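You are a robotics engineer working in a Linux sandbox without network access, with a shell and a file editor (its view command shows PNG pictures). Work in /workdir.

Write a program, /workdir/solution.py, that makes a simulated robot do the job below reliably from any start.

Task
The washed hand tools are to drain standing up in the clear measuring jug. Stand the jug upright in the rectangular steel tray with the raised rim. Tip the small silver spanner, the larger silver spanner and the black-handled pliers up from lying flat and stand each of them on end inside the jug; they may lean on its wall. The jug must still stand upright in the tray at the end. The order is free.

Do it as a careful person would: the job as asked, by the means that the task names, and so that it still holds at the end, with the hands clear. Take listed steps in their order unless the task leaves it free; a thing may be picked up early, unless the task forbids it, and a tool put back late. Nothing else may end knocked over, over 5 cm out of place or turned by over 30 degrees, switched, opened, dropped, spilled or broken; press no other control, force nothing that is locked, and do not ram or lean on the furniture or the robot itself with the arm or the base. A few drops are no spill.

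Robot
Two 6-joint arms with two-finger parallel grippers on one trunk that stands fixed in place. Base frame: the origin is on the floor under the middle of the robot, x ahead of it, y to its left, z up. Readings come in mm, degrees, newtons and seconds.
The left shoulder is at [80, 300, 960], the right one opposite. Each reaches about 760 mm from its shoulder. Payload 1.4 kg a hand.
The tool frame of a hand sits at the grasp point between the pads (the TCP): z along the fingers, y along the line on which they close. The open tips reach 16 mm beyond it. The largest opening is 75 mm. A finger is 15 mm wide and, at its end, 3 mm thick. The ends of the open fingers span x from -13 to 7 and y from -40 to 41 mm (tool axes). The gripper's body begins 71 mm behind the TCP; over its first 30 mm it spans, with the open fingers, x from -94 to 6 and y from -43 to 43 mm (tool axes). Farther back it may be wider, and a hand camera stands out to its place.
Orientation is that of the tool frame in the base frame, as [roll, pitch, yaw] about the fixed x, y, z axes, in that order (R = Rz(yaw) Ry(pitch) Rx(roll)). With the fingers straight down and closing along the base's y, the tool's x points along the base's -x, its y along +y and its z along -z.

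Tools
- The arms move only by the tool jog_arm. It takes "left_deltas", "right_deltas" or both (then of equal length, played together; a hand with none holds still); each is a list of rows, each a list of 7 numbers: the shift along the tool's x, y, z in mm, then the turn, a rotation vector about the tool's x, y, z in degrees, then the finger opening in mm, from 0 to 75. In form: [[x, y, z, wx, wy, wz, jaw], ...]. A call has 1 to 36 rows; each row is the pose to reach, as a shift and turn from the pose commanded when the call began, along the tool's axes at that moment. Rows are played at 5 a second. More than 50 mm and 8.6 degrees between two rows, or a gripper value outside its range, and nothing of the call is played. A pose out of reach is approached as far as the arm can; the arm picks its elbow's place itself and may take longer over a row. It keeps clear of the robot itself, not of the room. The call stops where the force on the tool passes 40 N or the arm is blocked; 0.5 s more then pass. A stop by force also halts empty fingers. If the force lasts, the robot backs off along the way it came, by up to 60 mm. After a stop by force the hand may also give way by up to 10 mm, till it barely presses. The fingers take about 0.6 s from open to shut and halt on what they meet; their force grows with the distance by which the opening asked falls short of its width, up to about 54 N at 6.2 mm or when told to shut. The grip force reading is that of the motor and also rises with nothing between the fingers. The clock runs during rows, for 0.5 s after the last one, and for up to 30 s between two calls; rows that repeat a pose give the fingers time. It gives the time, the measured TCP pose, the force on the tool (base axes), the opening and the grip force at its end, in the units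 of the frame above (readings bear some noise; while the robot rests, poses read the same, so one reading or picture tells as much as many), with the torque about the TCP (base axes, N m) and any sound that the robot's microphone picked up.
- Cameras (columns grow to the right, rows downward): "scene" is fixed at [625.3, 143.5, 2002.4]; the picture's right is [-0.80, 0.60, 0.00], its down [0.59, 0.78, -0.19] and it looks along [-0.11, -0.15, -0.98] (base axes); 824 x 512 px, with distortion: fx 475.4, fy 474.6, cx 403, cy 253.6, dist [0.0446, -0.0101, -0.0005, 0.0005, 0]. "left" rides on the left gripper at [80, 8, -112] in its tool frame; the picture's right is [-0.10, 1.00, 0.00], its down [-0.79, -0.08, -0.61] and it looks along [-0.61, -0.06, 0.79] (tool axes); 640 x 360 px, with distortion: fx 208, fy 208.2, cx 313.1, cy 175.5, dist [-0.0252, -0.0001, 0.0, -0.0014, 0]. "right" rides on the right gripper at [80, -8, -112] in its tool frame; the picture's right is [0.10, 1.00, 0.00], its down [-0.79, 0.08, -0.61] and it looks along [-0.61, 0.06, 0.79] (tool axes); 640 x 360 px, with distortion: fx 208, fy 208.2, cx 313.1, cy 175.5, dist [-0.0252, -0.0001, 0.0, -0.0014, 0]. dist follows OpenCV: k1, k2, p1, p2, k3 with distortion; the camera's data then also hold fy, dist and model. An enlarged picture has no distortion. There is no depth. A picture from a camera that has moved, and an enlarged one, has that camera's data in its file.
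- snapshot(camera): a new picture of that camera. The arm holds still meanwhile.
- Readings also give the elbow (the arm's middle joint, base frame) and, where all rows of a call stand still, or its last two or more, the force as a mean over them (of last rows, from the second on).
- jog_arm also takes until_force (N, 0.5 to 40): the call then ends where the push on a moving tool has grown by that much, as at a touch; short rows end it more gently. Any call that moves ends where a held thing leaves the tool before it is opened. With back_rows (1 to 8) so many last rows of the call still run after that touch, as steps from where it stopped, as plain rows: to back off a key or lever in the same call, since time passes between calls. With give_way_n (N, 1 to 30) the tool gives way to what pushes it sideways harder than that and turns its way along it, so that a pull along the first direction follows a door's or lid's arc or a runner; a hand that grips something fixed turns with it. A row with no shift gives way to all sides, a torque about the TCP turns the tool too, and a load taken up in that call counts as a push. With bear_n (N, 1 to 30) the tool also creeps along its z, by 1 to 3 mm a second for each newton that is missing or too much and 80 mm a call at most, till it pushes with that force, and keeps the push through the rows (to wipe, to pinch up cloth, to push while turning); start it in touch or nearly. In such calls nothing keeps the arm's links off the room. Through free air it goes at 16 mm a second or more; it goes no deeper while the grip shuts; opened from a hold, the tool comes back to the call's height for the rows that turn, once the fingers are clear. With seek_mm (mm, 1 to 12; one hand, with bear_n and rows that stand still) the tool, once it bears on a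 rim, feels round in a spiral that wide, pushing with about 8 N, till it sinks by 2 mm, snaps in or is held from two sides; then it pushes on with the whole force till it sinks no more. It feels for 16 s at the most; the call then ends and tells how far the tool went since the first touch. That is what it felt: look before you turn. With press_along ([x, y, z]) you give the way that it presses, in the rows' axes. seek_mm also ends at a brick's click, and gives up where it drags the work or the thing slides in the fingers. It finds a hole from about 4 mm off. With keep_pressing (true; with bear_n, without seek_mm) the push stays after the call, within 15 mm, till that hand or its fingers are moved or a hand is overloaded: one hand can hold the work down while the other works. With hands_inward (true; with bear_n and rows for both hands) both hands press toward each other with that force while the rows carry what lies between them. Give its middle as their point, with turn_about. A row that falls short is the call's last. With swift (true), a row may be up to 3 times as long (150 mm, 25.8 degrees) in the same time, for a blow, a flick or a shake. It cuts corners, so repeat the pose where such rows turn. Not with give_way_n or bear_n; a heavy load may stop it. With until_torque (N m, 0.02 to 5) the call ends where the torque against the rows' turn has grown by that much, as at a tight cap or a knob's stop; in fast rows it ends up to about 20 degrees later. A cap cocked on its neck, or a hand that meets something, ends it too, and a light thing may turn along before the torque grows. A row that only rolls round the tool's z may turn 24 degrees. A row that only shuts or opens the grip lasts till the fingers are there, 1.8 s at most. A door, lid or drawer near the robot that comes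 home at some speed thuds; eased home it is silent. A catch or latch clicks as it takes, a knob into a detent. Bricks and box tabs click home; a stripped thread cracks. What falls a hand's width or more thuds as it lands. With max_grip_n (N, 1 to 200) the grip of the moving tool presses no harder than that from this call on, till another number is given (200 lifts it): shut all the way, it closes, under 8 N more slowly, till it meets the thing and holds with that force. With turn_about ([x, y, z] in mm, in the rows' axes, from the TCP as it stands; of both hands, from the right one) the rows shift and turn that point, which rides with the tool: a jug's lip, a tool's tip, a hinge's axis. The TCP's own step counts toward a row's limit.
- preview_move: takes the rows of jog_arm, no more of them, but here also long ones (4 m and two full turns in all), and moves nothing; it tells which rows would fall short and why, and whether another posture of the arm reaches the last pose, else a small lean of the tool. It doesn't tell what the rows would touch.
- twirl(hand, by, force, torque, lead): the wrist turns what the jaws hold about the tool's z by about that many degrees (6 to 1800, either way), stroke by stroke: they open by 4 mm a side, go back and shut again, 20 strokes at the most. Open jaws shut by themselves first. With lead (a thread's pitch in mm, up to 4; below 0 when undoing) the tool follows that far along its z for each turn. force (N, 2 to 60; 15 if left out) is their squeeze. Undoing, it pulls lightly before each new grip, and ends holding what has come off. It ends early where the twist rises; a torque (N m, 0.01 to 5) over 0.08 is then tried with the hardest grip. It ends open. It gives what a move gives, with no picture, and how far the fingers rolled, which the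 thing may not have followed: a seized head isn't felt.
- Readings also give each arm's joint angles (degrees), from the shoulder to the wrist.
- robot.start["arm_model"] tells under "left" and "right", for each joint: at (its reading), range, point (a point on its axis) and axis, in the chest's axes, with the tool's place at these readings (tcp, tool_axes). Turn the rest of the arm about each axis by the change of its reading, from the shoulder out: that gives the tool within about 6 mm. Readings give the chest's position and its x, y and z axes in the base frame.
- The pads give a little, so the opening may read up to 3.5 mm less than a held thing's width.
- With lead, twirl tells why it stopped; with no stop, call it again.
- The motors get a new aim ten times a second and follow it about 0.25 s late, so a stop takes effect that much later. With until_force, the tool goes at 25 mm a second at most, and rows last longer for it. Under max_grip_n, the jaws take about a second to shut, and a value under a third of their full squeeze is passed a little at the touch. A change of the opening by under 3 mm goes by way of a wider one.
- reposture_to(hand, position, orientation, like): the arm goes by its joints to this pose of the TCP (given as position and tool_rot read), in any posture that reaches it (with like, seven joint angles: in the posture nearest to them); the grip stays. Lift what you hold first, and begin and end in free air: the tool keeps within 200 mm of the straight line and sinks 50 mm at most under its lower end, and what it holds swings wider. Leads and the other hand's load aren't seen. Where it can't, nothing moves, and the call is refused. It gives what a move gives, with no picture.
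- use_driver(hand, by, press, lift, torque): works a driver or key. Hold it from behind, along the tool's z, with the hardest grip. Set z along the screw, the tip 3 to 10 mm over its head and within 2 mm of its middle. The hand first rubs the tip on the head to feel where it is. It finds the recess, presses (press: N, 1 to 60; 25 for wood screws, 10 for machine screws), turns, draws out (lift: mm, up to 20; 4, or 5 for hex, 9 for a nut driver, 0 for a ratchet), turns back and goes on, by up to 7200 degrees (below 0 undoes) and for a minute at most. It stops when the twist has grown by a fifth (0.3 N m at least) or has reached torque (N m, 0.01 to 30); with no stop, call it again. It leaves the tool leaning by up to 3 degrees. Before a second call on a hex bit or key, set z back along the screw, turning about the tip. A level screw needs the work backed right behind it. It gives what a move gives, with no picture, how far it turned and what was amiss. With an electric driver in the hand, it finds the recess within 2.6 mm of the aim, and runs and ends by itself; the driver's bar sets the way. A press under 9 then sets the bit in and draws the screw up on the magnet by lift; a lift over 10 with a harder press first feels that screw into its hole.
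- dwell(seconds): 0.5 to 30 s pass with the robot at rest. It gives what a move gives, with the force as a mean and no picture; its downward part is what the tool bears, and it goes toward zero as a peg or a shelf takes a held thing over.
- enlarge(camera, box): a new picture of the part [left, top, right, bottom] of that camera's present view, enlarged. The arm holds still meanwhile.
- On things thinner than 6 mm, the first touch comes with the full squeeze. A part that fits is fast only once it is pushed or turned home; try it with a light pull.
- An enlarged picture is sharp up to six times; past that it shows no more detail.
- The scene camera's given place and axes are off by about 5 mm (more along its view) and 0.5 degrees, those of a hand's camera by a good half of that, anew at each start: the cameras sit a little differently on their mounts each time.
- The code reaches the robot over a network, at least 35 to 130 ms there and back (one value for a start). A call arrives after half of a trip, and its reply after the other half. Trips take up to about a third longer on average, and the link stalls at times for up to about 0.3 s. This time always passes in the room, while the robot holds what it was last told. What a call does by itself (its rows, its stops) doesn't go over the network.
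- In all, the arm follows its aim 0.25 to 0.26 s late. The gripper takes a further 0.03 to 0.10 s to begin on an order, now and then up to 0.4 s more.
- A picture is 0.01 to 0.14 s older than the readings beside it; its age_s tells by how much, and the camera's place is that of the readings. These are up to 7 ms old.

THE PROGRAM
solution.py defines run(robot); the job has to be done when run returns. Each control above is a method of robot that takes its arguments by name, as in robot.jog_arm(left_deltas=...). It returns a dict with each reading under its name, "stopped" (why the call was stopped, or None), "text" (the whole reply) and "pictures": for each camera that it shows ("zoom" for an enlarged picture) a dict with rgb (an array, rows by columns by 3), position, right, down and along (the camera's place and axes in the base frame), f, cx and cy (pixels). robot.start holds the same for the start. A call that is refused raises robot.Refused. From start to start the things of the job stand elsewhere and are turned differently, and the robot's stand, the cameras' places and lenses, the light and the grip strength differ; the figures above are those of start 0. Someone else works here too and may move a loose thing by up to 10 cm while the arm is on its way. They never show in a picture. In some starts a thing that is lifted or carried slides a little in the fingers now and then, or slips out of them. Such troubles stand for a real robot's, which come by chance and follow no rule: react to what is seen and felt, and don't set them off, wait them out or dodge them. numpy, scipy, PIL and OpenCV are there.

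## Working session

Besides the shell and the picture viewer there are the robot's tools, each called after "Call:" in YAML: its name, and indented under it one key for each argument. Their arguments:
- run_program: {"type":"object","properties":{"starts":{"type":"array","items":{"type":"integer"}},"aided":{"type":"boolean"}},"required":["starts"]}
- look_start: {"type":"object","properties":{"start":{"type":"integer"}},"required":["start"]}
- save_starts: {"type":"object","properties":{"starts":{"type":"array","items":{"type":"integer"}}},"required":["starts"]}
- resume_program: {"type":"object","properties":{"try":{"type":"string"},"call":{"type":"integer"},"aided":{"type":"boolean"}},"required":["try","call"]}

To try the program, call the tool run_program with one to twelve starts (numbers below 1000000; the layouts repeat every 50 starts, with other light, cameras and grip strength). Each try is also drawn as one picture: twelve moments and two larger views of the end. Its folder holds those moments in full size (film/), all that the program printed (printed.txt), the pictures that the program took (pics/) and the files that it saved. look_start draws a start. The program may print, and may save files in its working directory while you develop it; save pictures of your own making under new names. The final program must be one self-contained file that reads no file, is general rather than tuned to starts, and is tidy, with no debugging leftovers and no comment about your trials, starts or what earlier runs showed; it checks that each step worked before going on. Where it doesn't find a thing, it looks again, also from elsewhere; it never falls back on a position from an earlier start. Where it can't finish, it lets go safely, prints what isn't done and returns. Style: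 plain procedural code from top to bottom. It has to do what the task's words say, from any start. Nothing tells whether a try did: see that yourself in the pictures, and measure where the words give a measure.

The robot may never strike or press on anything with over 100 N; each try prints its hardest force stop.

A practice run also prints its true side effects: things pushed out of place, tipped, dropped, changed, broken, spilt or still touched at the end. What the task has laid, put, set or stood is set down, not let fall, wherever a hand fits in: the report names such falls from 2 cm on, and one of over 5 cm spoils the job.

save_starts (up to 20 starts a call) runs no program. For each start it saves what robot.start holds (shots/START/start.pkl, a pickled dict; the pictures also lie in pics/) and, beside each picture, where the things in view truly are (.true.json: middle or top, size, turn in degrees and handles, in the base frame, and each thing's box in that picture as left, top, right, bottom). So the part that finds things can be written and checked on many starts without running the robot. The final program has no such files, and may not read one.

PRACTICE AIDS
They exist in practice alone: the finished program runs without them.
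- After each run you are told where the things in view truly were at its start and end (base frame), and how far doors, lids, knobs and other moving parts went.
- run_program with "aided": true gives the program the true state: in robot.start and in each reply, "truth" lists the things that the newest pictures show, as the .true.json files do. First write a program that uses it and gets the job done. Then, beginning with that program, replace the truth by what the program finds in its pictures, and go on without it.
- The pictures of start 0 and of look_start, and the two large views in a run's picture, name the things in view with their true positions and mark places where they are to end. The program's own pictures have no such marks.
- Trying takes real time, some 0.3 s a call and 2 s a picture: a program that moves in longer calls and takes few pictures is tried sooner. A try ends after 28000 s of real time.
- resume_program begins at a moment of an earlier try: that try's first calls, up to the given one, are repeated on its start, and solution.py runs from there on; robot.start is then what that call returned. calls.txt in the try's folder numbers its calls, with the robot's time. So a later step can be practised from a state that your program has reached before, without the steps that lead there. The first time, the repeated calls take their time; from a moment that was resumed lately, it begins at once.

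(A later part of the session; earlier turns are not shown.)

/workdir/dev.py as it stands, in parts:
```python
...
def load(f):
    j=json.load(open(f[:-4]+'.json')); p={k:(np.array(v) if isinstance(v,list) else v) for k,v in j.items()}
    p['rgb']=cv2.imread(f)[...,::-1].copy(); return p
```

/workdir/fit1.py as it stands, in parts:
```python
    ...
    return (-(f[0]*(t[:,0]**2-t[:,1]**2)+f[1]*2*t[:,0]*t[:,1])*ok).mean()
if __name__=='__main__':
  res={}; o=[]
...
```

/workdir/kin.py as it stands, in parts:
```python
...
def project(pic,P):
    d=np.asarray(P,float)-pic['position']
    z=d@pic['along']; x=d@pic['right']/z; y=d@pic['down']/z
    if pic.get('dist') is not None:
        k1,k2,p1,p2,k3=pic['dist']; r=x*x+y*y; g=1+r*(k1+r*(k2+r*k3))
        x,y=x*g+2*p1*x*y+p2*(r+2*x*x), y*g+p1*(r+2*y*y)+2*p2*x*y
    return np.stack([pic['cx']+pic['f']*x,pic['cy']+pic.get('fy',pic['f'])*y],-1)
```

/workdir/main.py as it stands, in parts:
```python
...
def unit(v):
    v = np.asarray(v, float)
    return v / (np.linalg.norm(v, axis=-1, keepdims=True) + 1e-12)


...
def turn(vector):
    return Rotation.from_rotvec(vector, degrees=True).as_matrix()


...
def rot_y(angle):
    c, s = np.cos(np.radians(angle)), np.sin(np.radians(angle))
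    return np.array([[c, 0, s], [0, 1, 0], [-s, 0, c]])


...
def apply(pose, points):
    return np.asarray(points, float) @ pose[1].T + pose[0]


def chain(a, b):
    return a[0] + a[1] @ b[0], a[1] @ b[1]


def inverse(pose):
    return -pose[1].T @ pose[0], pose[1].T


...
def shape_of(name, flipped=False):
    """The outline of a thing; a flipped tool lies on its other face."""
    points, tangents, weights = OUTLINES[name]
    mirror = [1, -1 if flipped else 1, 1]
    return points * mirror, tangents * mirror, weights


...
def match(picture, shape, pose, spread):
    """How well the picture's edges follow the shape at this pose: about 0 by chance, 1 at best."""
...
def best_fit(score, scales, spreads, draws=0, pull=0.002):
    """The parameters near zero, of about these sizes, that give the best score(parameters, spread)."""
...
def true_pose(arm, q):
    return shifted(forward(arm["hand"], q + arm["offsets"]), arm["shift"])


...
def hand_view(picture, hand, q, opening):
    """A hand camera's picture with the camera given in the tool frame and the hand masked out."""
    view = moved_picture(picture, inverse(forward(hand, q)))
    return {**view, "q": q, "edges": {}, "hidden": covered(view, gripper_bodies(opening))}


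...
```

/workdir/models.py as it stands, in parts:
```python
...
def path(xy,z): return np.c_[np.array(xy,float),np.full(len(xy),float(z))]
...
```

Call:
run_program:
  starts: [12,0,6,7,62]
  aided: true

```text
start 12: the program ran to its end; ended at 560 s after 404 calls; force stops 0; side effects: none; picture: runs/025_start12/film.png
truly, at the start (base frame, mm): measuring jug middle [520.0, -276.0, 972.0], turned -21.0 degrees; drying tray top [560.0, 101.0, 901.0], turned -101.0 degrees; spanner middle [421.0, 448.0, 903.0], turned 142.0 degrees; oil jug top [506.0, -271.0, 904.0], turned -21.0 degrees; spanner middle [602.0, 322.0, 904.0], turned 23.0 degrees; circlip pliers middle [616.0, 485.0, 905.0], turned -90.0 degrees; steel tongs middle [516.0, -586.0, 908.0], turned -90.0 degrees; drying tray middle [560.0, 101.0, 909.0], turned -101.0 degrees; spanners drawer middle [560.0, -250.0, 740.0], slid to 0.0 (shut 0.0, open 400.0); pliers handle middle [586.0, 503.0, 906.0], turned to -0.0 degrees (shut 0.0, open 14.0); bearings drawer middle [560.0, -250.0, 624.0], slid to 0.0 (shut 0.0, open 400.0); steel parts dish middle [730.0, -430.0, 921.0], turned -90.0 degrees; neutral switch middle [739.0, 204.0, 910.0], turned -135.0 degrees
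truly, at the end (base frame, mm): measuring jug middle [573.0, 106.0, 976.0], turned -18.0 degrees; drying tray top [560.0, 101.0, 901.0], turned -101.0 degrees; spanner middle [591.0, 108.0, 976.0], turned -25.0 degrees; spanner middle [576.0, 76.0, 992.0], turned 111.0 degrees; circlip pliers middle [562.0, 101.0, 986.0], turned 173.0 degrees; steel tongs middle [516.0, -586.0, 908.0], turned -90.0 degrees
truly, parts that move: spanners drawer slides from 0 (shut) to 400 (open) mm: 0 at the start, 0 to 0 on the way, 0 at the end; pliers handle turns from 0 (shut) to 14 (open) degrees: -0 at the start, -0 to 0.1 on the way, -0 at the end; bearings drawer slides from 0 (shut) to 400 (open) mm: 0 at the start, 0 to 0 on the way, 0 at the end; bolted input shaft turns from 0 (shut) to 360 (open) degrees: 0 at the start, 0 to 0 on the way, 0 at the end; heater dial turns from 0 (shut) to 90 (open) degrees: 0 at the start, 0 to 0 on the way, 0 at the end; bolt shank slides from 0 (shut) to 63 (open) mm: 0 at the start, 0 to 0 on the way, 0 at the end; inner mounting bolt turns from 0 (shut) to 14283 (open) degrees: 0 at the start, 0 to 0 on the way, 0 at the end; hosed input shaft turns from 0 (shut) to 360 (open) degrees: -0 at the start, -0 to -0 on the way, -0 at the end
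Looking again: the pliers slipped out of the fingers.
Looking again: the fingers missed the pliers.
The jug stands in the tray with all three tools in it.

start 0: the program ran to its end; ended at 489 s after 337 calls; force stops 0; side effects: none; picture: runs/025_start0/film.png
truly, at the start (base frame, mm): measuring jug middle [609.0, -238.0, 972.0], turned 36.0 degrees; drying tray top [538.0, 25.0, 901.0], turned -180.0 degrees; spanner middle [431.0, 343.0, 903.0], turned -52.0 degrees; oil jug top [597.0, -247.0, 904.0], turned 36.0 degrees; spanner middle [514.0, 446.0, 904.0], turned -92.0 degrees; circlip pliers middle [604.0, 220.0, 905.0], turned -144.0 degrees; spanners drawer middle [560.0, -300.0, 740.0], slid to 0.0 (shut 0.0, open 400.0); pliers handle middle [602.0, 255.0, 906.0], turned to -0.0 degrees (shut 0.0, open 14.0); drying tray middle [538.0, 25.0, 909.0], turned -180.0 degrees; bearings drawer middle [560.0, -300.0, 624.0], slid to 0.0 (shut 0.0, open 400.0); steel tongs middle [516.0, -636.0, 908.0], turned -90.0 degrees
truly, at the end (base frame, mm): measuring jug middle [572.0, 40.0, 976.0], turned 51.0 degrees; spanner middle [594.0, 28.0, 976.0], turned -176.0 degrees; spanner middle [575.0, 33.0, 983.0], turned -40.0 degrees; circlip pliers middle [563.0, 14.0, 988.0], turned 175.0 degrees; steel tongs middle [516.0, -636.0, 908.0], turned -90.0 degrees; inspection cover middle [500.0, 760.0, 904.0], turned -90.0 degrees
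truly, parts that move: spanners drawer slides from 0 (shut) to 400 (open) mm: 0 at the start, 0 to 0 on the way, 0 at the end; pliers handle turns from 0 (shut) to 14 (open) degrees: -0 at the start, -0 to 4.2 on the way, 0.6 at the end; bearings drawer slides from 0 (shut) to 400 (open) mm: 0 at the start, 0 to 0 on the way, 0 at the end; bolted input shaft turns from 0 (shut) to 360 (open) degrees: 0 at the start, 0 to 0 on the way, 0 at the end; bolt shank slides from 0 (shut) to 42 (open) mm: 0 at the start, 0 to 0 on the way, 0 at the end; outer mounting bolt turns from 0 (shut) to 9474 (open) degrees: 0 at the start, 0 to 0 on the way, 0 at the end; bolt shank slides from 0 (shut) to 63 (open) mm: 0 at the start, 0 to 0 on the way, 0 at the end; inner mounting bolt turns from 0 (shut) to 14283 (open) degrees: 0 at the start, 0 to 0 on the way, 0 at the end
Looking again: the fingers missed the jug's wall.
The jug stands in the tray with all three tools in it.

start 6: the program ran to its end; ended at 458 s after 336 calls; force stops 0; side effects: none; picture: runs/025_start6/film.png
truly, at the start (base frame, mm): measuring jug middle [548.0, -274.0, 972.0], turned -45.0 degrees; drying tray top [458.0, 30.0, 901.0], turned 59.0 degrees; spanner middle [528.0, 293.0, 903.0], turned 94.0 degrees; oil jug top [538.0, -264.0, 904.0], turned -45.0 degrees; spanner middle [432.0, 326.0, 904.0], turned 82.0 degrees; circlip pliers middle [582.0, 475.0, 905.0], turned 62.0 degrees; steel tongs middle [466.0, -636.0, 908.0], turned -90.0 degrees; drying tray middle [458.0, 30.0, 909.0], turned 59.0 degrees; pliers handle middle [600.0, 444.0, 906.0], turned to -0.0 degrees (shut 0.0, open 14.0); neutral switch middle [689.0, 154.0, 910.0], turned -135.0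 degrees; spanners drawer middle [510.0, -300.0, 740.0], slid to 0.0 (shut 0.0, open 400.0); pump drive gear middle [711.0, 204.0, 907.0], turned -96.0 degrees; pump ring gear middle [716.0, 204.0, 907.0], turned -95.0 degrees; breather middle [692.0, 133.0, 907.0], turned 37.0 degrees
truly, at the end (base frame, mm): measuring jug middle [473.0, 13.0, 976.0], turned -47.0 degrees; spanner middle [471.0, 17.0, 962.0], turned 30.0 degrees; spanner middle [446.0, 3.0, 988.0], turned -8.0 degrees; circlip pliers middle [463.0, 8.0, 987.0], turned 176.0 degrees; steel tongs middle [466.0, -636.0, 908.0], turned -90.0 degrees; inspection cover middle [450.0, 760.0, 904.0], turned -90.0 degrees
truly, parts that move: pliers handle turns from 0 (shut) to 14 (open) degrees: -0 at the start, -0 to -0 on the way, 0 at the end; spanners drawer slides from 0 (shut) to 400 (open) mm: 0 at the start, 0 to 0 on the way, 0 at the end; bolted input shaft turns from 0 (shut) to 360 (open) degrees: 0 at the start, 0 to 0 on the way, 0 at the end; bolt shank slides from 0 (shut) to 42 (open) mm: 0 at the start, 0 to 0 on the way, 0 at the end; outer mounting bolt turns from 0 (shut) to 9474 (open) degrees: 0 at the start, 0 to 0 on the way, 0 at the end; bearings drawer slides from 0 (shut) to 400 (open) mm: 0 at the start, 0 to 0 on the way, 0 at the end; bolt shank slides from 0 (shut) to 63 (open) mm: 0 at the start, 0 to 0 on the way, 0 at the end; inner mounting bolt turns from 0 (shut) to 14283 (open) degrees: 0 at the start, 0 to 0 on the way, 0 at the end
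Looking again: the large spanner is no longer where it was seen.
The jug stands in the tray with all three tools in it.

start 7: the program ran to its end; ended at 490 s after 346 calls; force stops 0; side effects: none; picture: runs/025_start7/film.png
truly, at the start (base frame, mm): measuring jug middle [513.0, -264.0, 972.0], turned 86.0 degrees; drying tray top [527.0, 67.0, 901.0], turned 138.0 degrees; spanner middle [423.0, 445.0, 903.0], turned -53.0 degrees; oil jug top [512.0, -279.0, 904.0], turned 86.0 degrees; spanner middle [524.0, 435.0, 904.0], turned -91.0 degrees; circlip pliers middle [616.0, 329.0, 905.0], turned 103.0 degrees; spanners drawer middle [560.0, -300.0, 740.0], slid to 0.0 (shut 0.0, open 400.0); drying tray middle [527.0, 67.0, 909.0], turned 138.0 degrees; pliers handle middle [649.0, 317.0, 906.0], turned to -0.0 degrees (shut 0.0, open 14.0); bearings drawer middle [560.0, -300.0, 624.0], slid to 0.0 (shut 0.0, open 400.0); steel tongs middle [516.0, -636.0, 908.0], turned -90.0 degrees
truly, at the end (base frame, mm): measuring jug middle [539.0, 76.0, 976.0], turned 46.0 degrees; drying tray top [527.0, 67.0, 901.0], turned 138.0 degrees; spanner middle [533.0, 63.0, 961.0], turned -1.0 degrees; oil jug top [529.0, 65.0, 908.0], turned 46.0 degrees; spanner middle [516.0, 33.0, 990.0], turned -142.0 degrees; circlip pliers middle [531.0, 60.0, 986.0], turned 147.0 degrees; steel tongs middle [516.0, -636.0, 908.0], turned -90.0 degrees; inspection cover middle [500.0, 760.0, 904.0], turned -90.0 degrees
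truly, parts that move: spanners drawer slides from 0 (shut) to 400 (open) mm: 0 at the start, 0 to 0 on the way, 0 at the end; pliers handle turns from 0 (shut) to 14 (open) degrees: -0 at the start, -0 to 3.8 on the way, -0 at the end; bearings drawer slides from 0 (shut) to 400 (open) mm: 0 at the start, 0 to 0 on the way, 0 at the end; bolted input shaft turns from 0 (shut) to 360 (open) degrees: 0 at the start, 0 to 0 on the way, 0 at the end; heater dial turns from 0 (shut) to 90 (open) degrees: 0 at the start, 0 to 0 on the way, 0 at the end; inner mounting bolt turns from 0 (shut) to 14283 (open) degrees: 0 at the start, 0 to 0 on the way, 0 at the end; bolt shank slides from 0 (shut) to 63 (open) mm: 0 at the start, 0 to 0 on the way, 0 at the end
Looking again: the large spanner slipped out of the fingers.
The jug stands in the tray with all three tools in it.

start 62: the program ran to its end; ended at 561 s after 411 calls; force stops 0; side effects: none; picture: runs/025_start62/film.png
truly, at the start (base frame, mm): measuring jug middle [520.0, -276.0, 972.0], turned -21.0 degrees; drying tray top [560.0, 101.0, 901.0], turned -101.0 degrees; spanner middle [421.0, 448.0, 903.0], turned 142.0 degrees; spanner middle [602.0, 322.0, 904.0], turned 23.0 degrees; circlip pliers middle [616.0, 485.0, 905.0], turned -90.0 degrees; steel tongs middle [516.0, -586.0, 908.0], turned -90.0 degrees; spanners drawer middle [560.0, -250.0, 740.0], slid to 0.0 (shut 0.0, open 400.0); drying tray middle [560.0, 101.0, 909.0], turned -101.0 degrees; pliers handle middle [586.0, 503.0, 906.0], turned to -0.0 degrees (shut 0.0, open 14.0); bearings drawer middle [560.0, -250.0, 624.0], slid to 0.0 (shut 0.0, open 400.0); steel parts dish middle [730.0, -430.0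, 921.0], turned -90.0 degrees; neutral switch middle [739.0, 204.0, 910.0], turned -135.0 degrees
truly, at the end (base frame, mm): measuring jug middle [583.0, 96.0, 976.0], turned -5.0 degrees; drying tray top [560.0, 101.0, 901.0], turned -101.0 degrees; spanner middle [600.0, 99.0, 976.0], turned 18.0 degrees; oil jug top [568.0, 97.0, 908.0], turned -5.0 degrees; spanner middle [555.0, 88.0, 979.0], turned -21.0 degrees; circlip pliers middle [592.0, 86.0, 995.0], turned -180.0 degrees; steel tongs middle [516.0, -586.0, 908.0], turned -90.0 degrees
truly, parts that move: spanners drawer slides from 0 (shut) to 400 (open) mm: 0 at the start, 0 to 0 on the way, 0 at the end; pliers handle turns from 0 (shut) to 14 (open) degrees: -0 at the start, -0 to 3.5 on the way, -0 at the end; bearings drawer slides from 0 (shut) to 400 (open) mm: 0 at the start, 0 to 0 on the way, 0 at the end; bolted input shaft turns from 0 (shut) to 360 (open) degrees: 0 at the start, 0 to 0 on the way, 0 at the end; inner mounting bolt turns from 0 (shut) to 14283 (open) degrees: 0 at the start, 0 to 0 on the way, 0 at the end; heater dial turns from 0 (shut) to 90 (open) degrees: 0 at the start, 0 to 0 on the way, 0 at the end; bolt shank slides from 0 (shut) to 63 (open) mm: 0 at the start, 0 to 0 on the way, 0 at the end; gauge lifter slides from 0 (shut) to 20 (open) mm: -0 at the start, -0 to -0 on the way, -0 at the end
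Looking again: the jug slipped out of the fingers.
The jug stands in the tray with all three tools in it.
```

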